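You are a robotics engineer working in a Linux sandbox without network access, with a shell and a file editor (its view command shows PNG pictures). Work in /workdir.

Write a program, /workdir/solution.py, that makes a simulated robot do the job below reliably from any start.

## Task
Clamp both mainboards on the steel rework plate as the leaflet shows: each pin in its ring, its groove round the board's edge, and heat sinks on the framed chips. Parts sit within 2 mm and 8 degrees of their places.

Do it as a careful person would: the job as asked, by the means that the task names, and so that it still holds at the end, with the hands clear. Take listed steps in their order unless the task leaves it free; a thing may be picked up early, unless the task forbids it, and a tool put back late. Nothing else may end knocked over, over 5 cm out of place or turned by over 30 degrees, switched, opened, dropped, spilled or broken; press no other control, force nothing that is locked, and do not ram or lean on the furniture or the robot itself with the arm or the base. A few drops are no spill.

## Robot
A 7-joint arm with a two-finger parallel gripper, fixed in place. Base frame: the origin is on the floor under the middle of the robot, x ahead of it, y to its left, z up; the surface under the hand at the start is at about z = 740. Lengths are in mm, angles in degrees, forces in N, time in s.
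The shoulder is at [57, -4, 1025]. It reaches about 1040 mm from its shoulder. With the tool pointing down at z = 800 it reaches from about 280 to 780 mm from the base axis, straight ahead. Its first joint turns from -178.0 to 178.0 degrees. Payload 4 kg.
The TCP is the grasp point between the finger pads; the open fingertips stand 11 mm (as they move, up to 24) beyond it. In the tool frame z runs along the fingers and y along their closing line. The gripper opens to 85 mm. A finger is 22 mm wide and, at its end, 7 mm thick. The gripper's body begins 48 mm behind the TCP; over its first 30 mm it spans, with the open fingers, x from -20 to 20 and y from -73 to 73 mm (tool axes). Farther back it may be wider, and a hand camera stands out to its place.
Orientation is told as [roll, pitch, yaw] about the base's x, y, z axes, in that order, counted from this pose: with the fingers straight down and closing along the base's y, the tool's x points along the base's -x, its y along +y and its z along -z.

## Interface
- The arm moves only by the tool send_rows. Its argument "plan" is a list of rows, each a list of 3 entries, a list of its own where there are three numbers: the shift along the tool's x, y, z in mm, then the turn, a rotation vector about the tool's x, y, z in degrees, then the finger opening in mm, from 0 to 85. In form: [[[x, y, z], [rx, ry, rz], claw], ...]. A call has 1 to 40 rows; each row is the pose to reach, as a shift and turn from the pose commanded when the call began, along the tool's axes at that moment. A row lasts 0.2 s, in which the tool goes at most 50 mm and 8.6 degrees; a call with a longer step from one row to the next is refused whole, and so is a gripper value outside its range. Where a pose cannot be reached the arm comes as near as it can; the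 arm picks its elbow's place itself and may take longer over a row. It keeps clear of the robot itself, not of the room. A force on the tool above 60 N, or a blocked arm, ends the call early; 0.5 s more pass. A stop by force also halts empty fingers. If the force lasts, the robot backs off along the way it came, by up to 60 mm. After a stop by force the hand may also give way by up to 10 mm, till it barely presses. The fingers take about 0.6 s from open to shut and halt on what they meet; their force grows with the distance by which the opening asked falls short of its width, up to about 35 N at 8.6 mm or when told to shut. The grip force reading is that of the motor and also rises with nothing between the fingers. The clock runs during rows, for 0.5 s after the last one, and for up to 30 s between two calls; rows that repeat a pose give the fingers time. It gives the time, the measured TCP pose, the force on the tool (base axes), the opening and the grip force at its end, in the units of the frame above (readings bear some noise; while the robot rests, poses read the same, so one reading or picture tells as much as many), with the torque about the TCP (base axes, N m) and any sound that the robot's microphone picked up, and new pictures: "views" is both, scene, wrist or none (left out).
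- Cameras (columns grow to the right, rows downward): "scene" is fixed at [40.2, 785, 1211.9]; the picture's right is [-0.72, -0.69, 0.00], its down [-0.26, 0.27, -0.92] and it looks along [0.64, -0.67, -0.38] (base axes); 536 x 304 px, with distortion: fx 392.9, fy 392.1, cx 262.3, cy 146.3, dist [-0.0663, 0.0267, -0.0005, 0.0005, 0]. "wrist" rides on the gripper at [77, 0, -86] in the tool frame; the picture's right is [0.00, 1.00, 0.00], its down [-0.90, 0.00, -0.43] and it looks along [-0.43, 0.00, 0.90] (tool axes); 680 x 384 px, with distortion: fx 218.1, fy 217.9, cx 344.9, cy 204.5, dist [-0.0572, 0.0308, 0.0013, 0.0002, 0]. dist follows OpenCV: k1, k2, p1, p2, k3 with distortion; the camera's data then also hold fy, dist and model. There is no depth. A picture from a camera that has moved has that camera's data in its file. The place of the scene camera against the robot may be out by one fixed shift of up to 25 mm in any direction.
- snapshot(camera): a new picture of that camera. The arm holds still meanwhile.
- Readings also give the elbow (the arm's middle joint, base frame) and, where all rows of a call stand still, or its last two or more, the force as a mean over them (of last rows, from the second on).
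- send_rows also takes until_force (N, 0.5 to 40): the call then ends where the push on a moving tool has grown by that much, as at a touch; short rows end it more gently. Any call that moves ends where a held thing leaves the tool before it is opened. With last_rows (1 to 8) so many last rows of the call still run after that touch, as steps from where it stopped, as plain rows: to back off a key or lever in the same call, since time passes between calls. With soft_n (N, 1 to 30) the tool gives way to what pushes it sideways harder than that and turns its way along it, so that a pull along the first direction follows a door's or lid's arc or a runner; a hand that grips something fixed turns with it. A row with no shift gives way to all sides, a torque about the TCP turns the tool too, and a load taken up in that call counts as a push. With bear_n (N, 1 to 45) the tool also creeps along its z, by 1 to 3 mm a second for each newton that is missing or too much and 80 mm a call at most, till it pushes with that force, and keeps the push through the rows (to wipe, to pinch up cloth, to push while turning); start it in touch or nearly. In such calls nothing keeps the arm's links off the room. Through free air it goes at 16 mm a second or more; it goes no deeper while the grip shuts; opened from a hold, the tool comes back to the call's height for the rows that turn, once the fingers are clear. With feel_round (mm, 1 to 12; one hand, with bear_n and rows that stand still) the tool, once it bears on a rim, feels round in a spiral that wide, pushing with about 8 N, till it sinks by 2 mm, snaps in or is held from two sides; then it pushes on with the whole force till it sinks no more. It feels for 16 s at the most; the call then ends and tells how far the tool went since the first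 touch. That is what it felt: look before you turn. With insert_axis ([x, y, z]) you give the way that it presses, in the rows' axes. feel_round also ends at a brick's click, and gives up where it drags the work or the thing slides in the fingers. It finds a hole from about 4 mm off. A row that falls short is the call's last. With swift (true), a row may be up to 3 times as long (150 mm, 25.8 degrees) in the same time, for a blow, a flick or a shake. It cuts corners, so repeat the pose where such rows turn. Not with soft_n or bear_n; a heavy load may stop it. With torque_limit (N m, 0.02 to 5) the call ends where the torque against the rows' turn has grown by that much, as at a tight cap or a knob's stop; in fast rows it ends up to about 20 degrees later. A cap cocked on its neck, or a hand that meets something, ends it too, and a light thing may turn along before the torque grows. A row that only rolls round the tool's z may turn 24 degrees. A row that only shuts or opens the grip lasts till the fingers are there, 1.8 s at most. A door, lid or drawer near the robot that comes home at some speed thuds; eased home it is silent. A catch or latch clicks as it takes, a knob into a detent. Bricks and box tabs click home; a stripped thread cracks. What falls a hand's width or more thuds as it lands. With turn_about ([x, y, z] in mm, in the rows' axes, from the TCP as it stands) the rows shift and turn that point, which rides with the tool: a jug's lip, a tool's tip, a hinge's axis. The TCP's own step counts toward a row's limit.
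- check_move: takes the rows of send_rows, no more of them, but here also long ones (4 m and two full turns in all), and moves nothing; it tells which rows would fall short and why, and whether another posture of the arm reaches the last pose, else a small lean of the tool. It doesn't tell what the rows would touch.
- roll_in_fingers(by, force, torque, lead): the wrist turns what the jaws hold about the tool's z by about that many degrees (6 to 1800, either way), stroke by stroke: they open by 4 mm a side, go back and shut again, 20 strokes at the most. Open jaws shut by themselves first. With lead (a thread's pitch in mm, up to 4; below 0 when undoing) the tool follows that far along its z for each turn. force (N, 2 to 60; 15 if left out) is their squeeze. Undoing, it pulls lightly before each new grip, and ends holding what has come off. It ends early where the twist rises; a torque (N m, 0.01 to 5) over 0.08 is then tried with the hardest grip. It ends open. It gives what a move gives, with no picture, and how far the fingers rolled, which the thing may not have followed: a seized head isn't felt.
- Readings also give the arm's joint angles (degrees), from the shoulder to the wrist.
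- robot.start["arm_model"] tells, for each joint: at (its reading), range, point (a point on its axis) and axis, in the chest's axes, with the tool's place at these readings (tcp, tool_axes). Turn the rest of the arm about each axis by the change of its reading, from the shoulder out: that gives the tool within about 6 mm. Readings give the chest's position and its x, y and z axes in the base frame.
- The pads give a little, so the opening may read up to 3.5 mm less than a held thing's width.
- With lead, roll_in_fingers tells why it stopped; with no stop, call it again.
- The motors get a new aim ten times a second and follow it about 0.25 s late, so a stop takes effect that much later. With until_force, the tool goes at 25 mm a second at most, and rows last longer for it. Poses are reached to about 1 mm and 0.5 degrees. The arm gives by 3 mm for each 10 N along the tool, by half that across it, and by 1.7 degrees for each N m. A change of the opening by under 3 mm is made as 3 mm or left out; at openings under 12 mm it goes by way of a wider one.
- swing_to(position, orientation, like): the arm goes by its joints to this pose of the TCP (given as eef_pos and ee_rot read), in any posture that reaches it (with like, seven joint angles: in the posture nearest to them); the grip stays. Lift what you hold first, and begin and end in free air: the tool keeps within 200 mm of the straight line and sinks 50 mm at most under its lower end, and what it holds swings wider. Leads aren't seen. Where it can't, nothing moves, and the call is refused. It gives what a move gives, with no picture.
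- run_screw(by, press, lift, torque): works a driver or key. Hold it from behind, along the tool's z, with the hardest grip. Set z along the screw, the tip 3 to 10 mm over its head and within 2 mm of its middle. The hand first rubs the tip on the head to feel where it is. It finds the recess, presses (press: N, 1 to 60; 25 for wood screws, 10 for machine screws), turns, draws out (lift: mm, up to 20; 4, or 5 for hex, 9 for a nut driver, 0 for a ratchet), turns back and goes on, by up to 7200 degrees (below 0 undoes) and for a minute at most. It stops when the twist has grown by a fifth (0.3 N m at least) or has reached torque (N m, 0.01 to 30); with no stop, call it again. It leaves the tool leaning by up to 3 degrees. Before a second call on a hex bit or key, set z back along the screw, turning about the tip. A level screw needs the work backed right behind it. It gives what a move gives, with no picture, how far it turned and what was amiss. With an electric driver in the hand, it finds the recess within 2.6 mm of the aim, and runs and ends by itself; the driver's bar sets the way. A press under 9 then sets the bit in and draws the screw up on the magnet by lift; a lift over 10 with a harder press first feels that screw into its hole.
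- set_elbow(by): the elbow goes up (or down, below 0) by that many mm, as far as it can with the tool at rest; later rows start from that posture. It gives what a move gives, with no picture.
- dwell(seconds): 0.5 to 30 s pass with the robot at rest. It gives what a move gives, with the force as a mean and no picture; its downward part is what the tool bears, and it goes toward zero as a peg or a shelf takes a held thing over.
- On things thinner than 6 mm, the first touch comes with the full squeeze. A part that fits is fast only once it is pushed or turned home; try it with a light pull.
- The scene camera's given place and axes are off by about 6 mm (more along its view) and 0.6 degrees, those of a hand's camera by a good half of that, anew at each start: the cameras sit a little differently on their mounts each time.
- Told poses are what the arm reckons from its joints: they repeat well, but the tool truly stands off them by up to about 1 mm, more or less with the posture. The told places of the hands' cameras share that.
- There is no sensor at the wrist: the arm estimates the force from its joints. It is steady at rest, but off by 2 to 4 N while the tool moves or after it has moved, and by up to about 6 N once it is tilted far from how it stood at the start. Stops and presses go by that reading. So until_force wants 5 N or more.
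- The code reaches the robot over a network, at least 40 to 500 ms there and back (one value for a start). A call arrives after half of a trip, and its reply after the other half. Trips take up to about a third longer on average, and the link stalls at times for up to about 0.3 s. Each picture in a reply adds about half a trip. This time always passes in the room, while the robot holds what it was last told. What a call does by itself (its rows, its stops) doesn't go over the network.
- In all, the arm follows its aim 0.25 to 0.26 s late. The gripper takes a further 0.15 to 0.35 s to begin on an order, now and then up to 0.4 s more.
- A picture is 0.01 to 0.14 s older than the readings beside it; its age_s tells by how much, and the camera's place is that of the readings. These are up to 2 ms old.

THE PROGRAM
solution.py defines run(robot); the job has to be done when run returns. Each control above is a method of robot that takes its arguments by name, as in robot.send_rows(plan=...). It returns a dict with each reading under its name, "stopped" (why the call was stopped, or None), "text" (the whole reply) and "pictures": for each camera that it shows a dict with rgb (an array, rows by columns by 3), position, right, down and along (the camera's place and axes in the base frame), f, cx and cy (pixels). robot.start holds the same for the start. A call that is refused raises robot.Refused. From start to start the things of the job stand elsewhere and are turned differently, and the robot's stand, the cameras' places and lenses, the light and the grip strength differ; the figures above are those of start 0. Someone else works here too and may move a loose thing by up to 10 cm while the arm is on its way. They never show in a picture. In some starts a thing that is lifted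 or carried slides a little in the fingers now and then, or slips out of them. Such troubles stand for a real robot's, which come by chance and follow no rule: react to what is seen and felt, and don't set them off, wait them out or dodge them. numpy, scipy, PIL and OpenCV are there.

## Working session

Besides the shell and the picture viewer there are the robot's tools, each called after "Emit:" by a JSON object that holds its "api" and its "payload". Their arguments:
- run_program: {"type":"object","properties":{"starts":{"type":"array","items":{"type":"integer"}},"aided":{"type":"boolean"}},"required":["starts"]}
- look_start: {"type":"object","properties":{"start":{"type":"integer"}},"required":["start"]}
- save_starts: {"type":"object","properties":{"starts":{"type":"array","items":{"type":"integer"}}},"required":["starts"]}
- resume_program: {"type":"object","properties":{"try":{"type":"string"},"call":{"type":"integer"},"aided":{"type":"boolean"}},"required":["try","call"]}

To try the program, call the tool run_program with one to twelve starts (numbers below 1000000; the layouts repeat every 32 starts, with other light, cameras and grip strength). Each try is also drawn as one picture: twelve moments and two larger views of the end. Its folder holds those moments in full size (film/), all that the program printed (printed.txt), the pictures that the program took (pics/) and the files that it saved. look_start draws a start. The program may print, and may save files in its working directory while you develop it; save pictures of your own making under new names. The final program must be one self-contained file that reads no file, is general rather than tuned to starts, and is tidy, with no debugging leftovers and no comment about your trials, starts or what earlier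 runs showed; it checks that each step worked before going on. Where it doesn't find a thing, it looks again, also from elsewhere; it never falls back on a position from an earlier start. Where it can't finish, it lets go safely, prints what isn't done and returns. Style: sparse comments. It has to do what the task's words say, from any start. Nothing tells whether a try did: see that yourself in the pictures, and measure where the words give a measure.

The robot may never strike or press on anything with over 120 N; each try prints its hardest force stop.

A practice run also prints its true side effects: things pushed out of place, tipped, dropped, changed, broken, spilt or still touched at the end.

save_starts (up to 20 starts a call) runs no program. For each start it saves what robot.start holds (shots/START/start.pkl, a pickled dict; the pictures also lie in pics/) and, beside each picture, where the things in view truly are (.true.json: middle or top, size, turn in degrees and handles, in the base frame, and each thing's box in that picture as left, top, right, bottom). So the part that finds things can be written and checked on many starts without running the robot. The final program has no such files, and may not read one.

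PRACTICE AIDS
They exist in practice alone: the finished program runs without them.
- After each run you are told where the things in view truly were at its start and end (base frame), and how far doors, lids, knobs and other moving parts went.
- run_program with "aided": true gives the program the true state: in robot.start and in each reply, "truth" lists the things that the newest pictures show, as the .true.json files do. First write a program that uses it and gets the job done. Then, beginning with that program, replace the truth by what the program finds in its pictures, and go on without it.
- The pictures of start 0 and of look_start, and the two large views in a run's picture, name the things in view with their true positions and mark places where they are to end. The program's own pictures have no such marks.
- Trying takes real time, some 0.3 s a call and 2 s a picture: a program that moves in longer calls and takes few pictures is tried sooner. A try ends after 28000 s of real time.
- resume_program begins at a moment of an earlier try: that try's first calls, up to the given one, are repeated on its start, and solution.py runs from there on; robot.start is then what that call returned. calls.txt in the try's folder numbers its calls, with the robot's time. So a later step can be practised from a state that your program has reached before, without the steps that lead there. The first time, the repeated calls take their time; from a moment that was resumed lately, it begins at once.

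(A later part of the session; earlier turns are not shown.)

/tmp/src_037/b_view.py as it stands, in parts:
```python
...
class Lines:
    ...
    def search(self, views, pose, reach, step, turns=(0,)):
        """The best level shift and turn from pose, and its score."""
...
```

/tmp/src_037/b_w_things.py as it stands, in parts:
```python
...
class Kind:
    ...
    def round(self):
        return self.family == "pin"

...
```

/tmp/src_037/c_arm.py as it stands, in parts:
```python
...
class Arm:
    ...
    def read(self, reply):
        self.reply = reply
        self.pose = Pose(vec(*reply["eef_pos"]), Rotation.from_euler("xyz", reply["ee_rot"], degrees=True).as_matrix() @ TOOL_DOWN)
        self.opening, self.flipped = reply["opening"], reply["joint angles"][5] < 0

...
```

```bash
cd /workdir && cat src/b_x_site.py src/d_plan.py
```

```text
class Chart:
    """The table top at height z as seen from above, blended from the steepest sights that have at least that slant."""
    CELL = 1.5

    def __init__(self, views, z, slant=0):
        xs, ys = np.arange(215, 960, self.CELL), np.arange(-750, 750, self.CELL)
        self.points = lattice(xs, ys, [z]).reshape(len(xs), len(ys), 3)
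        total, weights = 0, 1e-12
        for view in views:
            rgb, seen = view.colours(self.points)
            sight = view.camera.p - self.points
            steep = sight[..., 2] / np.linalg.norm(sight, axis=2)
            weight = (seen * np.where(steep > np.cos(np.radians(slant)), 1e-5, steep ** 12))[..., None]
            total, weights = total + rgb * weight, weights + weight
        self.rgb = (total / weights).astype(np.float32)

    def blobs(self, mask, least, most=np.inf):
        """Masks of the patches with an area in that range, the largest first."""
        _, labels, stats, _ = cv2.connectedComponentsWithStats(mask)
        areas = stats[1:, cv2.CC_STAT_AREA] * self.CELL ** 2
        return [labels == i + 1 for i in np.argsort(-areas) if least < areas[i] < most]

    def rectangle(self, blob):
        """Pose and size of the rectangle round a patch, with its x along the longer side."""
        middle, size, angle = cv2.minAreaRect(self.points[blob][:, :2].astype(np.float32))
        return Pose(vec(*middle, self.points[0, 0, 2]), rz(angle + 90 * (size[0] < size[1]))), vec(max(size), min(size))


@dataclass
class Box:
    pose: Pose
    half: np.ndarray
    round: bool = False
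    bevel: float = 0.0

    def gap(self, points):
        q = abs(self.pose.local(points))
        if self.round:
            q[..., 0], q[..., 1] = np.hypot(q[..., 0], q[..., 1]), 0
        q -= self.half - self.bevel
        return np.linalg.norm(np.maximum(q, 0), axis=-1) + np.minimum(q.max(-1), 0) - self.bevel

    def covers(self, points, grown=0.0):
        return (abs(self.pose.local(points)[..., :2]) < self.half[:2] + grown).all(-1)


class Site:
    """What is known of the work place. Placed things are kept in the plate's frame."""

    def __init__(self):
        self.level = 752.0  # top of the plate, until it is felt
        self.mat = self.leaflet = self.plate = None
        self.loose, self.placed, self.stands, self.setbacks = [], {}, [], []

    @property
    def table(self):
        return self.level - 12

    @property
    def travel_level(self):
        return self.level + 26

    def things(self):
        return self.loose + [Thing(place.kind, self.plate @ pose, True) for place, pose in self.placed.items()]

    def target(self, place):
        """Where a thing is to go, in the plate's frame. A heat sink goes by its board."""
        if place.kind.family == "sink":
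            return self.placed[place.board] @ place.board.pose.inverse() @ place.pose
        return place.pose

    def nearly_placed(self, thing):
        return thing.sure and any(place.kind is thing.kind and np.linalg.norm(self.plate(place.pose.p) - thing.pose.p) < 6 for place in PLACES)

    def failures(self, thing):
        return sum(np.linalg.norm(point - thing.pose.p) < 12 for point in self.setbacks)

    def tops(self):
        """The mat, the plate with its pads and bare pegs, and the boards' stands."""
        tops = [self.mat, Box(self.plate.shifted(-3 * UP), PLATE_SIZE / 2), *self.stands]
        for board, pegs in PEGS.items():
            pad = self.plate @ board.pose.at_height(0)
            tops.append(Box(pad, vec(14, 24, 4)))
            tops += [Box(pad.nudged([*peg, 0, 0, 0, 0]), vec(3, 3, 7), True) for peg in pegs if board not in self.placed]
        return tops

    def board_heights(self, point):
        """Where a level board's middle may be: on the plate or a pad, or else on a stand, the mat or the table."""
        return self.level + 1.7 + (vec(0, 4) if self.tops()[1].covers(point) else vec(2, -6, -12))

    def floors(self, point):
        """The heights on which a thing near that point may rest."""
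        boards = [Box(t.pose.shifted(-UP), t.kind.size / 2) for t in self.things() if t.kind.family == "board"]
        near = vec(*point[:2], self.level) + lattice([-3, 3], [-3, 3], [0])
        heights = [np.where(box.covers(near), box.pose.p[2] + box.half[2], self.table) for box in self.tops() + boards]
        return set(np.max(heights, axis=0))

    def obstacles(self, but=None):
        def bounds(thing):
            if thing.sure:
                return Box(thing.pose, thing.kind.size / 2, thing.kind.round, 3 * thing.kind.round)
            return Box(thing.pose, vec(42, 42, 6) if thing.kind.family == "board" else vec(12, 12, 9), True)

        return [self.leaflet] + [bounds(x) for x in self.things() if x is not but and (x.sure or self.failures(x) < 3)]

    def marks(self, doubted=()):
        """The lines of the plate and of what is on it, less those that are covered or in doubt."""
        lines = PLATE
        for place in filter(self.placed.get, PLACES):
            pose, kind = self.placed[place], place.kind
            covered = Box(pose, kind.size / 2 + [0, 0, 50], kind.round).gap(lines.points) < (2 if kind.family == "sink" else 3.5)
            lines = Lines.join([lines.only(~covered)] + [kind.top.moved(pose)] * (place not in doubted))
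        return lines

    def small_things(self, but=None):
        return [thing for thing in self.things() if thing.sure and thing.kind.family != "board" and thing is not but]

    def find_mat(self, views):
        chart = Chart(views, self.level - 6)
        blobs = chart.blobs(closed(opened(teal(chart.rgb), 1), 3), 8000)
        if not blobs:
            raise Failed("the mat is not in sight")
        pose, size = chart.rectangle(np.any(blobs, axis=0))
        self.mat = Box(Pose(pose.p - 3 * UP, rz(wrap(pose.yaw + 90, 180))), vec(*size[::-1], 6) / 2)

    def find_leaflet(self, views):
        """The leaflet's foot is a long bright step behind the mat. Where it doesn't show, all behind the mat is kept clear."""
        depth, along = self.mat.half[0] + np.arange(8, 80), np.arange(-450, 450, 3.0)
        best, foot, half = 0, self.mat.pose.nudged([depth[0], 0, -3, 0, 0, 0]), 450
        for angle in np.arange(-4, 4.1, 0.25) if views else ():
            frame = self.mat.pose.turned(rz(angle)).at_height(self.table)
            shots = [view.colours(frame(lattice(depth, along, [0])).reshape(len(depth), -1, 3)) for view in views]
            grey = sum(rgb.min(-1) * seen for rgb, seen in shots) / (sum(seen for _, seen in shots) + 1e-6) + 10
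            step = np.log(grey[4:] / grey[:-4])
            totals = np.clip(step, -0.1, 0.25).sum(1)
            bright = np.flatnonzero(median_filter(step[totals.argmax()], 7) > 0.08)
            span = along[max(np.split(bright, np.flatnonzero(np.diff(bright) > 10) + 1), key=len)]
            if totals.max() > best and len(span) > 110:
                best, half = totals.max(), max(np.ptp(span) / 2, 212) + 5
                foot = frame.nudged([depth[totals.argmax() + 2], (span[0] + span[-1]) / 2, 0, 0, 0, 0])
        self.leaflet = Box(foot.turned(spin([0, 30, 0])).nudged([150, 0, 100, 0, 0, 0]), vec(150, half, 215))
        note("leaflet", self.mat.pose.local(foot.p), foot.yaw, half, "mat", self.mat.pose.p, self.mat.pose.yaw, self.mat.half)  # dev

    def work_area(self, chart):
        return self.mat.covers(chart.points, 220) & (self.leaflet.gap(chart.points * [1, 1, 0] + self.table * UP) > 1)

    def find_plate(self, views):
        chart = Chart(views, self.level)
        rgb = cv2.blur(chart.rgb, (3, 3))
        plain = abs(rgb[..., 0] - rgb[..., 1]) < 0.25 * rgb[..., 1]
        steel = plain & self.mat.covers(chart.points, 60) & self.work_area(chart) & (rgb.max(-1) < 85)
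        steel |= ~teal(rgb) & self.mat.covers(chart.points, -8)
        found = []
        for blob in chart.blobs(opened(closed(steel, 2), 30), 18000, 40000):
            pose = chart.rectangle(blob)[0]
            view = max(views, key=lambda v: v.sees(v.project(pose(PLATE.points))).mean() / np.linalg.norm(v.camera.p - pose.p))
            found += [self.marks().search([x], pose.turned(rz(flip)), 14, 1, np.arange(-4, 4.1)) for flip in (0, 180) for x in view.depths()]
        note("plate", np.array([s for x, s in found]))  # dev
        pose, score = max(found, key=lambda x: x[1], default=(None, 0))
        if score < 0.12:
            raise Failed("the plate is not in sight")
        self.plate = pose

    def sight_plate(self, view):
        """The plate's pose as this view alone has it, before the camera is calibrated; None if too few rings show."""
        def rings_in(view):
            found = [(ring.points.mean(0), *ring.search([view], self.plate, 16, 0.8)) for ring in RINGS]
            return [(point, view.project(pose(point)), score) for point, pose, score in found if score > 0.45]

        found = max(map(rings_in, view.depths()), key=lambda rings: sum(score for _, _, score in rings))
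        if len(found) < 5:
            return None
        points, pixels, _ = map(np.array, zip(*found))
        x = least_squares(lambda x: np.r_[np.ravel(view.project(self.plate.nudged(x)(points)) - pixels), 0.1 * x[:3], x[3:]], np.zeros(6), loss="soft_l1").x
        pose, share = Lines.join(RINGS).fit([view], self.plate.nudged(x), [2, 2, 2, 1, 1, 1])
        return pose if share > 0.6 else None

    def calibrate(self, views):
        """Finds how the camera sits on its mount, so that views from all round agree on the plate."""
        mount, plate = views[0].mount, self.plate.at_height(self.level)
        sights = [(view, pose.inverse() @ view.camera) for view in views if (pose := self.sight_plate(view))]
        if len(sights) < 4:
            raise Failed("too few of the plate's rings are in sight")

        def misses(x):
            poses = [plate.nudged(x[:6] * [1, 1, 0, 1, 1, 1]).inverse() @ view.told.nudged(x[6:]) @ camera.inverse() for view, camera in sights]
            return np.r_[np.ravel([np.r_[pose.p / 0.2, rotvec(pose.R) / 0.06] for pose in poses]), x[2:5] / 0.15, x[6:9] / 5, x[9:] / 0.5]

        x = least_squares(misses, np.r_[np.zeros(6), mount]).x
        mount[:], self.plate = x[6:], plate.nudged(x[:6]).levelled()
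        note("calibrate", len(sights), mount, self.plate.p, self.plate.yaw, x[3:5], "rms", np.sqrt((misses(x)[:-9].reshape(-1, 6) ** 2).mean(0)) * np.repeat([0.2, 0.06], 3))  # dev

    def track_plate(self, views, held=(), doubted=()):
        """Follows small moves of the plate; gives its pose as these views have it."""
        views, marks = [view.without(held) for view in views], self.marks(doubted)
        fits = []
        for reach, step, turns in ((4.2, 0.6, (-1, 0, 1)), (16, 0.8, np.arange(-7, 7.1))):
            fits.append(marks.fit(views, marks.search(views, self.plate, reach, step, turns)[0], [2, 2, 0.7, 0.12, 0.12, 1]))
            if fits[0][1] > 0.5:
                break
        pose, share = fits[-1] if fits[-1][1] > fits[0][1] + 0.15 else fits[0]
        note("   plate moved", self.plate.local(pose.p), rotvec(self.plate.R.T @ pose.R), "share", np.array([x[1] for x in fits]))  # dev
        if share < 0.3:
            raise Failed("the plate is not where it was")
        self.plate = pose.levelled().at_height(self.level)
        return pose

    def find_loose(self, views):
        """Glare whitens what stands straight under the camera, so parts are sought once more in slanting sights."""
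        chart = Chart(views, self.level + 3)
        area = self.work_area(chart)
        self.loose = self.find_boards(chart, area)
        self.loose += self.find_parts(chart, area, 14)
        self.loose += self.find_parts(Chart(views, self.level + 3, 22), area, 29)

    def find_boards(self, chart, area):
        """Boards are broad patches of fine grain."""
        green = chart.rgb[..., 1]
        grain = cv2.blur(abs(cv2.GaussianBlur(green, (0, 0), 0.6) - cv2.GaussianBlur(green, (0, 0), 1.5)), (3, 3))
        grain = np.where(area & ~teal(chart.rgb), np.minimum(grain - np.median(grain[teal(chart.rgb)]), 2.5), -1)
        for board in self.placed.keys() & BOARDS:
            grain[Box(self.plate @ board.pose, board.kind.size / 2).covers(chart.points, 4)] = -1
        grain = cv2.filter2D(grain, -1, disc(14) / disc(14).sum())
        _, g, b = np.moveaxis(cv2.blur(chart.rgb, (21, 21)), -1, 0)
        found = []
        for kind in (board.kind for board in BOARDS if board not in self.placed):
            score = grain * ((g > 1.13 * b) == (kind.colour == "green"))
            blobs = chart.blobs((score > max(0.88 * score.max(), 1)).astype(np.uint8), 0)
            found += [Thing(kind, Pose(chart.points[blob].mean(0), np.eye(3))) for blob in blobs[:2]]
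            note("   boards", kind.colour, [(chart.points[x].mean(0), score[x].max().round(2)) for x in chart.blobs((score > 1).astype(np.uint8), 0)])  # dev
        return found

    def find_parts(self, chart, area, apart):
        """Pins and heat sinks are small patches of strong colour, that far apart from the known ones."""
        rgb = cv2.blur(chart.rgb, (3, 3))
        hue, saturation, value = np.moveaxis(cv2.cvtColor(rgb, cv2.COLOR_RGB2HSV), -1, 0)
        pink = (abs(wrap(hue + 8)) < 18) & (saturation < 0.29)
        gaudy = area & (saturation > 0.22) & (saturation * value > 36) & ((hue < 70) | (hue > 207)) & ~pink
        for thing in self.things():
            if thing.kind.family != "board":
                gaudy &= np.linalg.norm((chart.points - thing.pose.p)[..., :2], axis=-1) > apart
        found = []
        for blob in chart.blobs(opened(gaudy, 2), 50, 900):
            tint, point = np.median(wrap(hue[blob])), chart.points[blob].mean(0)
            if tint < 11:
                kind = PINS["blue" if tint < -80 else "red"]
            elif tint > 39 and np.median(saturation[blob]) > 0.42:
                kind = PINS["yellow"]
            else:
                kind = LARGE if blob.sum() * chart.CELL ** 2 > 215 else SMALL
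            found.append(Thing(kind, Pose(vec(*point[:2], max(self.floors(point)) + 8), np.eye(3))))
            note("   blob", kind.colour, kind.size[0], point[:2].round(), round(tint), blob.sum() * 2.25, "%.2f" % np.median(saturation[blob]))  # dev
        return found


@dataclass(eq=False)
class Grip:
    """The tool's pose in a thing's frame, and the width between the pads."""
    tool: Pose
    width: int

    @staticmethod
    def of(kind, R, reach, shift, spare=0):
        """The grip whose fingertips pass by reach the point that lies shift from the thing's middle."""
        width = round(np.ptp(kind.hull() @ R[:, 1])) + spare
        return Grip(Pose(shift + (reach - tip_length(width)) * R[:, 2], R), width)


@dataclass
class Plan:
    """From one pose of a thing to another, with the fingers' spare width at both."""
    grip: Grip
    start: Pose
    start_spare: int
    end: Pose
    end_spare: int


# By family: the sides to grip from with their costs, the tool's leans, the fingertips' reaches, and their shifts.
GRIPS = {"board": ({90: 0, 270: 0, 0: 5, 180: 5}, range(-24, 25, 4), (4.6, 3.7, 2.8, 1.9, 1), (0, -13, 13, -26, 26)),
         "pin": ({0: 0, 180: 0, 90: 8, 270: 8}, range(-20, 21, 5), (-0.5, -2, -3.5), (0,)),
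         "sink": ({0: 0, 180: 0, 90: 25, 270: 25}, (0,), (-0.5, -1.5, -2.3), (0, -3, 3))}
WANTED_GAP = {"board": 0.8, "pin": 0.8, "sink": 1.5}
SYMMETRY = {"board": 360, "pin": 15, "sink": 180}


class Planner:
    """Chooses grips and viewpoints that the arm can reach without touching anything."""

    def __init__(self, arm, site):
        self.arm, self.site, self.random = arm, site, np.random.default_rng(0)

    def ranked(self, ways, thing):
        """By cost, which comes first in each. After failures with the thing the order is shaken, to try other ways."""
        doubt = 8 * max(self.site.failures(thing) - 1, 0)
        return sorted(ways, key=lambda way: way[0] + doubt * self.random.random())

    def bearing(self, point):
        return heading(point - self.arm.shoulder)

    def hover(self, hand, solid):
        """The hand drawn up between its fingers until the solid (in the tool frame) is at travel level."""
        out = unit(UP - hand.R[2, 1] * hand.R[:, 1])
        return hand.shifted(out * max(self.site.travel_level + 2 - hand(solid)[:, 2].min(), 0) / out[2])

    def free(self, hand, solid):
        points = hand(solid)
        margin = np.clip(-0.08 * solid[:, 2], 0, None)
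        return points[:, 2].min() > self.site.travel_level - 3 and (self.site.leaflet.gap(points) - margin).min() > 2

    def reachable(self, hand):
        return all(self.arm.joints(hand.shifted(rise * UP)) is not None for rise in (0, 40))

    def effort(self, hand, before):
        """The wrist's turn from before to hand, and more where it ends near its stop."""
        a, b = (wrap(x.yaw - self.bearing(x.p)) for x in (hand, before))
        return abs(a - b) + 3 * max(abs(a) - 120, 0)

    def room(self, hand, width, boxes, spares):
        """The most spare width that the fingers may have, and their gaps to the boxes and to the floor."""
        def gap(opening, solids):
            local = hand_points(opening)
            points, margin = hand(local), np.clip(-0.08 * local[:, 2], 0, None)
            return min((x - margin).min() for x in [points[:, 2] - self.site.table] * (solids is tops) + [s.gap(points) for s in solids])

        tops = self.site.tops()
        boxes = [box for box in boxes if box is self.site.leaflet or box.gap(hand.p) < 170]
        shut, floor = gap(width, boxes), gap(width, tops)
        for spare in spares:
            wide, wide_floor = gap(width + spare, boxes), gap(width + spare, tops)
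            if wide > min(shut - 0.1, 1.5) and wide_floor > min(floor - 0.1, 1.5):
                break
        return spare, min(shut, wide), min(floor, wide_floor)

    def take(self, thing, pose, grip, boxes, margin):
        """The fingers' spare width for taking the thing with that grip, or None where it can't be done."""
        hand = pose @ grip.tool
        if not self.reachable(hand):
            return None
        spare, gap, floor = self.room(hand, grip.width, boxes, (12, 8, 5, 3))
        return spare if gap > margin and floor > 0.8 else None

    def direct(self, thing, place):
        """A plan that takes the thing straight to its place, or None."""
        kind, boxes, end = thing.kind, self.site.obstacles(thing), self.site.plate @ self.site.target(place)
        if kind.family == "sink":
            end = end @ place.entry()
        (sides, leans, reaches, shifts), options = GRIPS[kind.family], []
        for side, lean, reach, shift in itertools.product(sides, leans, reaches, shifts):
            grip = Grip.of(kind, rz(side) @ spin([0, lean, 0]) @ TOOL_DOWN, reach, shift * rz(side)[:, 0])
            hand = end @ grip.tool
            if self.reachable(hand):
                spare, gap, floor = self.room(hand, grip.width, boxes, (8, 5, 3, 2))
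                outside = np.linalg.norm((hand(CAMERA) - self.site.plate.p)[:2])
                cost = sides[side] + 0.6 * abs(lean) + 2 * (reaches[0] - reach) + 0.5 * abs(shift) + 0.05 * outside
                if floor > 1 and gap > -2:
                    options.append((cost + 15 * max(WANTED_GAP[kind.family] - gap, 0), gap, grip, spare))
        best_gap = max((x[1] for x in options), default=0)
        starts = [thing.pose.turned(rz(a)) for a in range(0, 360, SYMMETRY[kind.family])]
        ways = [(cost + 0.02 * (self.effort(start @ grip.tool, self.arm.aim) + self.effort(end @ grip.tool, start @ grip.tool)),
                 start, grip, spare) for cost, gap, grip, spare in options if gap > min(best_gap - 0.8, 0.3) for start in starts]
        ways = self.ranked(ways, thing)
        for margin in (1.5, 0.5, min(best_gap - 1, 0)) if self.site.nearly_placed(thing) else (1.5, 0.5):
            for _, start, grip, end_spare in ways:
                if spare := self.take(thing, start, grip, boxes, margin):
                    return Plan(grip, start, spare, end, end_spare)
        return None

    def free_spots(self, thing):
        """Clear spots on the mat in easy reach, the nearest first."""
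        site = self.site
        x, y = site.mat.half[:2] - 35
        spots = site.mat.pose(lattice(np.arange(-x, x, 15), np.arange(-y, y, 15), [3]))
        room = np.min([box.gap(spots) for box in site.obstacles(thing) + site.tops()[1:]], axis=0)
        out = np.linalg.norm((spots - self.arm.shoulder)[:, :2], axis=1)
        cost = 12 * np.maximum(60 - room, 0) + 3 * np.maximum(abs(out - 500) - 70, 0) + 0.3 * np.linalg.norm(spots - thing.pose.p, axis=1)
        return [spots[i] for i in np.argsort(cost)[:30:6] if room[i] > 22]

    def restage(self, thing):
        """A plan that sets a small part on a clear spot, turned as far toward upright as one move allows, or None."""
        kind, boxes, spots = thing.kind, self.site.obstacles(thing), self.free_spots(thing)
        on_end = kind.round and abs(thing.pose.R[2, 2]) > 0.7
        sides = [rz(a) for a in range(0, 360, 30 if on_end else 90)] + [spin([a, 0, 0]) for a in (90, -90)]
        ways = []
        for side, lean in itertools.product(sides, range(-180, 180, 5)):
            R = side @ spin([0, lean, 0]) @ TOOL_DOWN
            slant = angle_between(thing.pose.R @ R[:, 2], -UP)
            if slant > 52:
                continue
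            grips = [(3 * abs(shift) - 4 * reach, Grip.of(kind, R, reach, shift * R[:, 0])) for reach in (4, 2.5, 1, -0.5, -2) for shift in (0, -6, 6)]
            for tilt in range(-50, 51, 5):
                attitude = spin([0, tilt, 0]) @ TOOL_DOWN @ R.T
                rest = kind.at_rest(attitude)
                if (fall := turn_between(attitude, rest)) < 27:
                    cost = 2 * angle_between(rest[:, 2], UP) + 1.2 * fall + 0.25 * (slant + abs(tilt))
                    ways += [(cost + extra, grip, attitude) for extra, grip in grips]
        take = cache(lambda grip, margin: self.take(thing, thing.pose, grip, boxes, margin))
        for margin, (_, grip, attitude) in itertools.product((1.5, 0.2, -1), self.ranked(ways, thing)):
            if take(grip, margin) and (end := self.set_down(kind, grip, attitude, spots, boxes, thing.pose @ grip.tool)):
                return Plan(grip, thing.pose, take(grip, margin), end, 10)
        return None

    def can_right(self, kind, pose):
        """False if the thing would lie on its side with its top where the arm can't lean in from."""
        top = kind.at_rest(pose.R)[:, 2]
        leans = [tool(heading(top) + flip, 45, heading(-top)) for flip in (0, 180)]
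        return abs(top[2]) > 0.7 or any(self.reachable(Pose(pose.p - 22 * R[:, 2], R)) for R in leans)

    def set_down(self, kind, grip, attitude, spots, boxes, before):
        """A pose of that attitude on one of the spots in which the hand can let go of the thing, or None."""
        for spot in spots:
            ends = [Pose(spot + kind.depth(attitude) * UP, rz(yaw) @ attitude) for yaw in range(0, 360, 20)]
            ends = [end for end in ends if self.reachable(end @ grip.tool) and self.can_right(kind, end)]
            for end in sorted(ends, key=lambda x: self.effort(x @ grip.tool, before) + abs(self.arm.joints(x @ grip.tool)[4]))[:5]:
                _, gap, floor = self.room(end @ grip.tool, grip.width, boxes, (10,))
                if floor < 1.2:
                    break
                if gap > 6:
                    return end
        return None

    def slide(self, board):
        """A board on a bare top is too thin to pinch. Gives a loose grip round it, and the poses by which it is pushed
        till one end stands out over an edge; None if it doesn't lie on the mat or the plate."""
        site, kind = self.site, board.kind
        tops, boxes = site.tops(), site.obstacles(board)
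        base = tops[int(tops[1].covers(board.pose.p))]
        height = base.pose.p[2] + base.half[2]
        if abs(board.pose.p[2] - kind.depth(board.pose.R) - height) > 1.8:
            return None
        start, ways = board.pose.levelled().at_height(height + 1.7), []
        fixed = [site.leaflet] + [box for box in tops if box.pose.p[2] + box.half[2] > height]
        for side, facing_out in itertools.product((0, 90), range(0, 360, 90)):
            cage = Grip.of(kind, rz(side) @ TOOL_DOWN, 1.7, 0, spare=3)
            outline = np.vstack([kind.top.points[kind.top.layer == TAN][::2], cage.tool(hand_points(cage.width))[:15]])
            outline = np.vstack([outline, outline[-15:] * [-1, -1, 1]])
            if min(box.gap(start(outline[-30:])).min() for box in fixed + boxes) < 0.5:
                continue
            edge = base.pose.turned(rz(facing_out)).at_height(start.p[2])
            depth, half = abs(base.half @ rz(facing_out))[:2]
            for along in np.arange(45 - half, half - 45, 12):
                end = edge([depth - 7, along, 0])
                ahead = start.yaw + wrap(heading(end - start.p) + 90 + side - start.yaw, 180)
                square = wrap(edge.yaw + 90 - ahead, 180)
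                path = level_path(start, Pose(start.p, rz(ahead)), Pose(end, rz(ahead)), Pose(end, rz(ahead + square)))
                swept = np.vstack([pose.at_height(height + 3)(outline) for pose in path[::2]])
                brushes = sum(weight * np.maximum(4 - box.gap(swept), 0).sum() for weight, group in ((3, fixed), (1, boxes)) for box in group)
                ways.append((0.1 * (len(path) + abs(square)) + brushes, cage, path, edge.R[:, 0] @ path[-1].R))
        for (_, cage, path, out), flip in itertools.product(self.ranked(ways, board), (0, 180)):
            cage = Grip(cage.tool.turned(rz(flip)), cage.width)
            hands = [pose @ cage.tool for pose in [start] + path]
            joints = [self.arm.joints(hand) for hand in hands]
            grips = (Grip.of(kind, rz(side) @ TOOL_DOWN, 4.6, 26 * out) for side in (90, 270))
            if (all(q is not None for q in joints) and abs(np.diff(joints, axis=0)).max() < 40
                    and all(self.room(hand, cage.width, [site.leaflet], (0,))[1] > 1 for hand in hands[::4])
                    and any(self.take(board, path[-1], grip, boxes, 3) for grip in grips)):
                return cage, [start] + path
        return None

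    def viewpoints(self, point, slant, earlier, solid):
        """Poses from which the camera sees the point closely, at about that slant and unlike the earlier views, the best first."""
        bearing, found = self.bearing(point), []
        seen = [unit(point - view.camera.p) for view in earlier]
        angles = [(8, 0), (38, 0)] + [(ahead, side) for ahead in (2, 18) for side in (-46, -33, 33, 46)]
        yaws = [self.arm.aim.yaw - 180] + [bearing + a for a in range(45, 316, 30)]
        for yaw, tilt in itertools.product(yaws, (0, 10, 20, 30)):
            R = tool(yaw, tilt, bearing)
            height = self.site.travel_level + 2 - ((solid - CAMERA) @ R[2]).min() - point[2]
            for ahead, side in angles:
                sight = unit(R @ [-np.tan(np.radians(ahead)), np.tan(np.radians(side)), 1])
                if sight[2] < -0.5:
                    hand = Pose(point + sight * height / sight[2] - R @ CAMERA, R)
                    novelty = min([angle_between(sight, x) for x in seen] + [62])
                    travel = 0.08 * self.effort(hand, self.arm.aim) + 0.02 * np.linalg.norm(hand.p - self.arm.aim.p)
                    found.append((travel + 0.4 * tilt + 0.1 * ahead + 1.2 * abs(angle_between(sight, -UP) - slant) - novelty, hand))
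        return [hand for _, hand in sorted(found, key=lambda x: x[0])]
```

```bash
cd /workdir && cat dev/mkres.py && cat dev/slides.py && cat dev/tr.sh && grep -n "class Place" -A48 src/b_w_things.py
```

```text
"""usage: mkres.py RUN CALL [extra files] -> builds a solution that goes on from that call with the logged state"""
import sys,pickle,subprocess
run,call=sys.argv[1],int(sys.argv[2])
L=pickle.load(open(f'/workdir/runs/{run}/log.pkl','rb'))
e=[x for x in L if x['call']==call+1][0]; p=[x for x in L if x['call']==call][0]
state={k:e[k] for k in ('mount','level','plate','placed')}; state['claw']=p.get('claw',85); state['aim']=p['aim']
open('/tmp/res.py','w').write(f'''
def _begin(self):
    e = pickle.loads({pickle.dumps(state)!r})
    STATE["call"] = {call}
    site = self.site
    self.hand.mount[:] = e["mount"]
    self.arm.claw = e["claw"]
    site.level, site.plate = e["level"], Pose(*e["plate"])
    site.placed = {{PLACES[i]: Pose(*x) for i, x in e["placed"].items()}}
    site.mat = Box(Pose(site.plate.p - 9 * UP, np.eye(3)), vec(130, 300, 3))
    site.leaflet = Box(Pose(vec(1200, 0, 800), np.eye(3)), vec(10, 10, 10))
    views = self.survey()
    site.find_mat(views); site.find_leaflet(views); site.track_plate(views); site.find_loose(views)
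Job.begin = _begin
''')
subprocess.run(['python3','/workdir/dev/build.py','/tmp/res.py']+sys.argv[3:])
exec(open('dev/lib.py').read())
import os,re
rows=[]
for d in sorted(x for p in sys.argv[1:] for x in glob.glob('runs/%s_*'%p)):
    r=os.path.basename(d)
    try: L=pickle.load(open(d+'/log.pkl','rb'))
    except: continue
    for i,e in enumerate(L):
        if r=='039_start89' and e['call']>205: break
        if not(e.get('held') and e['held'][1]==15 and e['opts'].get('until_force')==7 and e['pic'] and e['rows']>=4): continue
        p,q=L[i-1],L[i-2]
        if not (p['rows']==1 and p['opts'].get('until_force')==15): continue
        nudge=q['rows']==1
        j=i
        while L[j].get('held'): j+=1
        before=Pose(*e['plate']); k=next((k for k in range(j,len(L)) if L[k]['pic']),None)
        if k is None or k+2>=len(L): continue
        after=Pose(*L[k+2]['plate'])
        new=set(L[k]['placed'])-set(e['placed'])
        if not new: continue
        idx=new.pop(); got=L[min(k+4,len(L)-1)]['placed'].get(idx)
        amiss=got is None
        off=Pose(e['held'][2],e['held'][3]); lean=off.tilt
        reach=tip_length(15)-e['held'][2][2]
        rows.append((r[-9:].replace('start',''),e['call'],idx,nudge,reach,180-lean,p['eef_pos'][2]-q['eef_pos'][2],e['eef_pos'][2]-q['eef_pos'][2],bool(e['stopped']),np.linalg.norm(after.p-before.p),amiss,j-i,q['force'][2]))
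print(len(rows))
for x in rows:
    if x[8] or x[9]>1.5 or x[10] or x[7]>0.75: print("%s c%d p%d nudge%d reach %.1f lean %.0f z0 %.1f z1 %.1f stop%d plate %.1f amiss%d n%d F%.1f"%x)
A=np.array([x[3:] for x in rows],float); A=A[A[:,0]==0]
print('z0',np.percentile(A[:,3],[5,25,50,75,95]),'z1',np.percentile(A[:,4],[5,25,50,75,95]),'reach',np.percentile(A[:,1],[5,25,50,75,95]))
#!/bin/bash
# troubles of runs
for r in "$@"; do for d in /workdir/runs/$r*; do n=$(basename $d); echo "## $n"; /workdir/dev/show.sh $n | grep "Looking\|STOP\|AMISS\|TROUBLE\|Stopped\|Both\|restage\|UNWIND\|SOUND\|slide\|NUDGE\|Error\|withdraw" | cut -c1-${W:-90} | head -${N:-14}; done; done
50:class Place:
51-    """Where a thing belongs, in the plate's frame. A pin's x points away from its board."""
52-    name: str
53-    kind: Kind
54-    pose: Pose
55-    board: "Place" = None
56-
57-    @property
58-    def inward(self):
59-        return np.sign(self.board.pose.p - self.pose.p) * [1, 1, 0]
60-
61-    def entry(self):
62-        """How the thing is set down before it is slid home, relative to its place: a pin outside its ring,
63-        a heat sink leant onto one corner, which keeps the fingers off the pins."""
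64-        if self.kind.family != "sink":
65-            return Pose(vec(8 * self.kind.round, 0, 0), np.eye(3))
66-        corner, R = (self.inward - UP) * self.kind.size / 2, spin(14 * unit(np.cross(UP, self.inward)))
67-        return Pose(corner - R @ corner - SINK_SLIDE * self.inward, R)
68-
69-
70-def sink_kind(width):
71-    fins, along = width * FIN_PITCH * vec(-1.5, -0.5, 0.5, 1.5), width * np.linspace(-0.35, 0.35, 5)
72-    lines = [Lines.of(lattice(fins, along, [5.5]), vec(1, 0, 0), BRIGHT, width * FIN_PITCH / 2)]
73-    for s in (-1, 1):
74-        lines.append(Lines.of(lattice(np.r_[fins - 0.25, fins + 0.25], [s * width / 2], [5.5]), vec(0, -s, 0), WARM, 0.9, True))
75-        lines.append(Lines.of(lattice([s * width / 2], along, [5.5]), vec(-s, 0, 0), WARM, 0.9, True))
76-    return Kind("copper", "sink", vec(width, width, 11), Lines.join(lines))
77-
78-
79-PINS = {colour: Kind(colour, "pin", vec(15, 15, 16), Lines.ring(8 * UP, 3.65, WHITE, 1.8)) for colour in ("red", "blue", "yellow")}
80-LARGE, SMALL = sink_kind(16), sink_kind(11)
81-WARM_KINDS = [LARGE, SMALL, PINS["yellow"]]
82-
83-
84-def leaflet_steps():
85-    """The places, step by step as on the leaflet."""
86-    layout = {"customer": ("grey", -55.4, [(-6, 15), (8, -20)],
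87-                           [("yellow", 0, 15.75), ("blue", 0, -15.75), ("blue", 180, -2), ("red", 90, 6), ("red", 270, 4)]),
88-              "donor": ("green", 55.4, [(4, -16), (8, 21)], [("blue", 0, 6), ("blue", 180, 0), ("red", 90, -6), ("red", 270, -5)])}
89-    boards, pins, sinks = [], [], []
90-    for name, (colour, x, chips, rings) in layout.items():
91-        top = Lines.join([Lines.frame(vec(*chips[0], 1.46), (8.82, 8.82), 7, WHITE, 1.2),
92-                          Lines.frame(vec(*chips[1], 1.46), (6.33, 6.33), 5, WHITE, 1.2),
93-                          Lines.frame(-0.57 * UP, (22.42, 34.36), 12, TAN, 1.2)])
94-        board = Place(f"{name} board", Kind(colour, "board", vec(46, 70, 3.4), top), Pose(vec(x, 0, 5.7), np.eye(3)))
95-        boards.append([board])
96-        pins.append([Place(f"{tint} pin of the {name} board", PINS[tint],
97-                           Pose(vec(x, 0, 8) + rz(side) @ [38.7 if side % 180 else 27.07, along, 0], rz(side)), board)
98-                     for tint, side, along in rings])
```

```bash
cd /workdir && python3 dev/slides.py 037 039 | tail -40 && cat src/c_arm.py
```

```text
236
7_74 c99 p3 nudge0 reach -1.0 lean 0 z0 0.9 z1 0.5 stop0 plate 0.6 amiss1 n2 F3.9
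7_78 c169 p4 nudge0 reach -3.9 lean 0 z0 0.1 z1 1.1 stop1 plate 1.1 amiss1 n5 F2.9
7_83 c111 p5 nudge0 reach -0.9 lean 0 z0 0.7 z1 0.9 stop0 plate 0.5 amiss0 n3 F0.5
9_67 c59 p2 nudge0 reach -1.7 lean 10 z0 0.8 z1 0.9 stop0 plate 0.3 amiss1 n2 F5.1
9_68 c77 p3 nudge0 reach -0.7 lean 0 z0 0.9 z1 1.1 stop0 plate 0.5 amiss0 n2 F2.6
9_70 c332 p10 nudge1 reach -1.1 lean 5 z0 0.0 z1 0.0 stop0 plate 0.6 amiss1 n2 F0.7
9_88 c229 p6 nudge1 reach -0.4 lean 5 z0 0.0 z1 0.2 stop0 plate 2.6 amiss0 n2 F-0.9
9_89 c161 p8 nudge0 reach -0.4 lean 0 z0 0.9 z1 1.1 stop0 plate 0.3 amiss1 n2 F5.0
9_89 c174 p8 nudge1 reach -1.9 lean 0 z0 0.0 z1 0.1 stop1 plate 2.6 amiss0 n3 F1.2
9_89 c204 p8 nudge1 reach -1.8 lean 0 z0 0.0 z1 0.1 stop1 plate 0.3 amiss1 n1 F0.5
9_90 c107 p4 nudge0 reach -0.7 lean 0 z0 0.7 z1 0.8 stop0 plate 0.3 amiss0 n2 F1.4
9_92 c175 p9 nudge0 reach -0.4 lean 0 z0 0.6 z1 1.0 stop0 plate 0.0 amiss1 n3 F3.6
9_94 c282 p9 nudge1 reach -1.7 lean 0 z0 0.0 z1 0.5 stop0 plate 3.2 amiss0 n3 F1.6
z0 [0.  0.  0.  0.1 0.2] z1 [-0.2  0.   0.1  0.2  0.4] reach [-1.99 -1.07 -0.83 -0.53 -0.18]


@cache
def hand_points(opening):
    """Points on the outside of the hand, in the tool frame."""
    tip, half = tip_length(opening), opening / 2
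    finger = np.vstack([
        lattice(np.linspace(-9, 9, 5), [half, half + 3.5, half + 7], [tip]),
        lattice([-11, 11], [half, half + 7], tip - vec(2, 8, 14, 20, 28, 37)),
        lattice([-7, 0, 7], [half + 12], tip - vec(5, 10, 20, 30)),
        lattice([-14, 0, 14], [half + 8, half + 24], [tip - 38]),
        lattice([-20, 0, 20], [10, 30, 50 + half / 2], [-35, -48, -78])])
    round_ = np.radians(np.arange(0, 360, 30))
    wrist = np.vstack([np.c_[46 * np.cos(round_), 46 * np.sin(round_), np.full(12, z)] for z in (-80, -130, -200, -310)])
    camera = np.vstack([lattice([x], np.linspace(-26, 26, 5), [z]) for x, z in ((58, -92), (79, -82), (100, -73), (110, -100))])
    return np.vstack([finger, finger * [1, -1, 1], wrist, camera])


class Arm:
    """Moves the tool along checked paths and keeps the commanded pose."""

    def __init__(self, robot):
        self.robot = robot
        model = robot.start["arm_model"]
        joints = np.array(model["point"]) + robot.start["chest position"]
        tcp = np.array(model["tcp"]) + robot.start["chest position"]
        self.shoulder = vec(*joints[0, :2], joints[1, 2])
        self.upper, self.fore, self.hand = np.linalg.norm(np.diff([joints[1], joints[3], joints[5], tcp], axis=0), axis=1)
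        self.read(robot.start)
        self.aim, self.claw = self.pose, 85.0

    def read(self, reply):
        self.reply = reply
        self.pose = Pose(vec(*reply["eef_pos"]), Rotation.from_euler("xyz", reply["ee_rot"], degrees=True).as_matrix() @ TOOL_DOWN)
        self.opening, self.flipped = reply["opening"], reply["joint angles"][5] < 0

    def joints(self, pose):
        """Joint angles with the elbow straight up, or None where they lack a margin to their limits."""
        w = pose.p - self.hand * pose.R[:, 2] - self.shoulder
        d = np.linalg.norm(w)
        bend = np.degrees(np.arccos(np.clip((d * d - self.upper ** 2 - self.fore ** 2) / (2 * self.upper * self.fore), -1, 1)))
        if not 19 < bend < 138:
            return None
        lift = np.degrees(np.arccos(w[2] / d) - np.arcsin(self.fore * np.sin(np.radians(bend)) / d))
        M = (rz(heading(w)) @ spin([0, lift + bend, 0])).T @ pose.R
        q = vec(heading(w), lift, 0, bend, -heading(M[:, 2]), angle_between(M[:, 2], UP), wrap(heading(M[2]), 360))
        return q if abs(q[4]) < 130 and 14 < q[5] < 110 and abs(q[6]) < 158 else None

    @staticmethod
    def line(a, b, long_way=False, step=45.0):
        """Poses from a (left out) to b, with lean and yaw changing evenly."""
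        leans = [align(-UP, x.R[:, 2]) for x in (a, b)]
        yaws = [heading((lean.T @ x.R @ TOOL_DOWN)[:, 0]) for lean, x in zip(leans, (a, b))]
        la, lb = map(rotvec, leans)
        turn = wrap(yaws[1] - yaws[0])
        if long_way:
            turn -= np.copysign(360, turn)
        n = int(np.ceil(max(np.linalg.norm(b.p - a.p) / step, (abs(turn) + np.linalg.norm(lb - la)) / 7.8, 1e-6)))
        return [Pose(a.p + t * (b.p - a.p), spin(la + t * (lb - la)) @ rz(yaws[0] + t * turn) @ TOOL_DOWN)
                for t in np.arange(1, n + 1) / n]

    def route(self, a, b, free):
        """A path from a to b that the joints can follow and on which free(pose) holds."""
        def via(x, rise, pull):
            out = x.p[:2] - self.shoulder[:2]
            inner = vec(*(self.shoulder[:2] + out * (1 - pull + pull * 500 / np.linalg.norm(out))), x.p[2] + rise)
            return Pose(inner, x.R)

        def upright(x):
            return Pose(x.p, align(x.R[:, 2], -UP) @ x.R)

        detours = [([a], [b])]
        for rise, pull in ((15, 0.3), (30, 0.6), (40, 1.0)):
            detours.append(([a, via(a, rise, pull)], [via(b, rise, pull), b]))
        va, vb = via(a, 50, 1.0), via(b, 50, 1.0)
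        detours.append(([a, va, upright(va)], [upright(vb), vb, b]))
        for (head, tail), long_way in itertools.product(detours, (False, True)):
            stops = head + tail
            path = [x for i in range(len(stops) - 1) for x in self.line(stops[i], stops[i + 1], long_way and i == len(head) - 1)]
            q = [self.joints(x) for x in path]
            if any(x is None for x in q[1:]):
                continue
            q = [x for x in [self.joints(a)] + q if x is not None]
            if np.abs(np.diff(q, axis=0)).max(initial=0) < 40 and all(free(x) for x in path[:-1]):
                return path
        return None

    def follow(self, path, claw=None, look=False, **options):
        """Runs along the poses; returns False if a force ended the move early."""
        self.claw = self.claw if claw is None else float(np.clip(claw, 0, 85))
        while path:
            start, rows = self.aim, []
            for x in path[:40]:
                rel = start.inverse() @ x
                if np.linalg.norm(rotvec(rel.R)) > 165:
                    break
                rows.append([rel.p.tolist(), rotvec(rel.R).tolist(), self.claw])
            last, part, path = path[len(rows) - 1], path[:len(rows)], path[len(rows):]
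            self.read(self.robot.send_rows(plan=rows, views="wrist" if look and not path else "none", **options))
            if self.reply["stopped"] or np.linalg.norm(self.pose.p - last.p) > 6:
                passed = [x for a, b in zip([start] + part, part) for x in [a] + self.line(a, b, step=0.2)]
                nearest = min(passed, key=lambda x: np.linalg.norm(x.p - self.pose.p))
                on_path = np.linalg.norm(nearest.p - self.pose.p) < 1.5 and turn_between(nearest.R, self.pose.R) < 1
                self.aim = nearest if on_path else self.pose
                return False
            self.aim = last
        if "until_force" not in options:
            lag = self.aim.inverse() @ self.pose
            self.aim = self.aim.nudged(0.25 * np.r_[lag.p, rotvec(lag.R)])
        return True

    def swing(self, goal):
        euler = Rotation.from_matrix(goal.R @ TOOL_DOWN).as_euler("xyz", degrees=True)
        with suppress(self.robot.Refused):
            self.read(self.robot.swing_to(position=goal.p.tolist(), orientation=euler.tolist(), like=self.joints(goal).tolist()))
        self.aim = goal if np.linalg.norm(self.pose.p - goal.p) < 4 else self.pose
```

```bash
cd /workdir && cp -r src /tmp/src_039 && grep -h "audit" runs/039_start89/printed.txt | head -3; python3 - <<'E'
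import glob,re,numpy as np
vals=[]
for d in sorted(glob.glob('runs/03[79]_*')):
    L=open(d+'/printed.txt').read().splitlines()
    last={}
    for i,l in enumerate(L):
        m=re.search(r'audit (.*? pin of the \w+ board) \[(.*?)\]',l)
        if m:
            v=np.array(m.group(2).split(),float); vals.append(np.hypot(*v[:2]))
        if 'AMISS' in l and 'pin' in l:
            name=l.split('AMISS')[1].strip()
            got=[]
            for k in range(i-1,max(i-40,0),-1):
                m=re.search(r'audit (.*? pin of the \w+ board) \[(.*?)\]',L[k])
                if m and m.group(1)==name:
                    v=np.array(m.group(2).split(),float)
                    if np.hypot(*v[:2])>1.2 or abs(v[2])>0.6: got.append(v.round(1).tolist())
                if len(got)==2: break
            print(d[-9:],name[:18],got)
vals=np.array(vals);print(len(vals),np.percentile(vals,[50,75,90,95,98]))
E
```

```text
[31 100]    audit customer board [-0.36  0.27  0.01] [ 0.01 -0.34  0.08] share 0.88
[47 136]    audit donor board [ 0.11 -0.27 -0.03] [ 0.06 -0.34  0.04] share 0.89
[63 168]    audit customer board [-0.39  0.04 -0.05] [ 0.51 -0.26  0.05] share 0.92
7_start66 red pin of the cus [[3.7, -0.5, 0.1], [3.7, -0.5, 0.1]]
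7_start66 red pin of the don [[2.3, 0.1, 0.2], [2.3, 0.1, 0.2]]
7_start74 blue pin of the cu [[6.5, -0.7, 0.1], [2.0, 4.6, -0.1]]
7_start74 red pin of the cus [[2.7, 0.2, 0.2], [1.3, 0.2, 0.1]]
7_start76 red pin of the don [[1.7, -0.3, 0.0], [1.7, -0.3, 0.1]]
7_start78 blue pin of the cu [[1.3, 0.1, -0.4], [-1.3, 0.6, -0.2]]
7_start78 blue pin of the cu [[4.0, -1.8, 0.3], [3.8, -1.8, 0.5]]
7_start78 red pin of the cus [[2.9, 1.0, -0.0], [2.9, 0.9, 0.0]]
7_start78 yellow pin of the  [[2.0, -1.2, -0.1], [2.0, -1.1, -0.1]]
7_start78 blue pin of the cu [[0.6, 2.4, -0.2], [1.3, -0.9, -0.0]]
7_start78 blue pin of the cu [[0.6, 2.4, -0.2], [1.3, -0.9, -0.0]]
7_start83 blue pin of the cu [[1.7, -1.1, 0.0], [1.2, -0.4, 0.0]]
7_start85 blue pin of the cu [[1.3, -0.8, 0.1], [1.2, -0.9, 0.2]]
7_start85 red pin of the don [[2.4, 0.3, -0.1], [2.4, 0.3, 0.0]]
9_start67 yellow pin of the  [[2.3, 0.4, 0.1], [2.2, 0.4, 0.1]]
9_start70 red pin of the don [[1.6, -0.5, -0.0], [1.6, -0.5, 0.0]]
9_start70 red pin of the don [[1.8, -0.5, -0.0], [1.8, -0.6, 0.1]]
9_start70 red pin of the don [[3.7, 0.1, -0.2], [3.7, 0.1, -0.2]]
9_start88 red pin of the cus [[1.5, 0.2, -0.1], [1.4, 0.3, -0.0]]
9_start88 blue pin of the cu [[3.1, -0.5, 0.1], [3.1, -0.6, 0.1]]
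9_start88 red pin of the cus [[3.4, 0.4, 0.1], [3.4, 0.4, 0.1]]
9_start88 red pin of the cus [[1.5, -0.3, -0.4], [1.2, 0.3, -0.3]]
9_start88 red pin of the don [[1.4, -0.6, -0.2], [1.4, -0.6, -0.2]]
9_start89 blue pin of the do [[5.5, 0.4, 0.1], [5.5, 0.4, 0.0]]
9_start89 blue pin of the do [[1.4, -0.4, 0.1], [1.4, -0.4, 0.0]]
9_start89 blue pin of the do [[-2.1, -0.8, 0.1], [3.2, 0.3, -0.0]]
9_start89 blue pin of the do [[-2.1, -0.8, 0.1], [3.2, 0.3, -0.0]]
9_start89 red pin of the don [[3.3, -0.8, 0.0], [3.3, -0.8, 0.0]]
9_start89 blue pin of the do [[0.2, 1.3, -0.2], [-2.1, -0.8, 0.1]]
9_start89 blue pin of the do [[5.2, 0.3, -0.0], [5.2, 0.4, -0.1]]
9_start89 blue pin of the do [[5.0, -0.2, 0.2], [5.0, -0.2, 0.2]]
9_start89 blue pin of the do [[0.4, 0.8, -0.8], [0.5, 1.4, -0.6]]
9_start89 blue pin of the do [[5.2, -0.1, -0.0], [5.2, -0.1, -0.1]]
9_start89 blue pin of the do [[5.6, 0.4, 0.1], [5.6, 0.4, 0.0]]
9_start89 blue pin of the do [[6.2, -1.9, 0.2], [6.2, -1.9, 0.2]]
9_start89 blue pin of the do [[5.5, 0.1, 0.2], [5.4, 0.0, 0.2]]
9_start89 blue pin of the do [[5.1, -0.4, 0.1], [5.1, -0.4, 0.1]]
9_start89 blue pin of the do [[5.2, -0.2, 0.1], [5.2, -0.1, 0.0]]
9_start89 blue pin of the do [[5.2, 0.2, 0.2], [5.2, 0.2, 0.2]]
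9_start89 blue pin of the do [[5.2, 0.2, 0.2], [5.2, 0.2, 0.2]]
9_start89 blue pin of the do [[5.2, -0.2, 0.1], [5.2, -0.3, 0.1]]
9_start89 blue pin of the do [[5.2, -0.4, 0.1], [5.2, -0.4, 0.0]]
9_start89 blue pin of the do [[5.3, -0.1, 0.1], [5.3, -0.1, 0.1]]
9_start89 blue pin of the do [[5.1, -0.2, 0.0], [5.1, -0.2, 0.0]]
9_start89 blue pin of the do [[5.0, -5.3, 0.1], [1.6, 1.8, 0.2]]
9_start89 blue pin of the do [[5.2, -0.4, 0.1], [5.2, -0.4, 0.1]]
9_start89 blue pin of the do [[3.9, 0.4, -0.2], [-2.1, 4.8, 0.1]]
9_start89 blue pin of the do [[5.1, -0.2, 0.1], [5.1, -0.2, 0.1]]
9_start89 blue pin of the do [[5.7, -0.4, 0.1], [5.6, -0.4, 0.1]]
9_start89 blue pin of the do [[5.2, -0.0, 0.0], [5.2, -0.0, -0.0]]
9_start89 blue pin of the do [[5.2, -0.0, 0.0], [5.2, -0.0, -0.0]]
9_start89 blue pin of the do [[6.2, -0.0, 0.1], [6.2, -0.1, 0.1]]
9_start89 blue pin of the do [[5.4, -0.3, -0.1], [5.4, -0.3, -0.1]]
9_start89 blue pin of the do [[6.6, -0.5, 0.1], [6.6, -0.5, 0.0]]
9_start89 blue pin of the do [[4.9, -0.3, 0.1], [4.9, -0.3, 0.1]]
9_start90 yellow pin of the  [[1.4, 0.3, -0.0], [1.5, 0.3, -0.1]]
9_start92 red pin of the don [[4.2, -0.0, 0.3], [4.2, -0.0, 0.2]]
9_start92 red pin of the don [[3.4, 0.1, -0.0], [3.4, 0.1, -0.0]]
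9_start94 blue pin of the cu [[3.8, -0.6, -0.2], [1.1, -0.4, -0.0]]
9_start94 red pin of the don [[3.4, -1.3, -0.1], [3.4, -1.4, -0.1]]
1490 [0.78597059 1.02371843 1.28604327 2.72046017 5.21013339]
```

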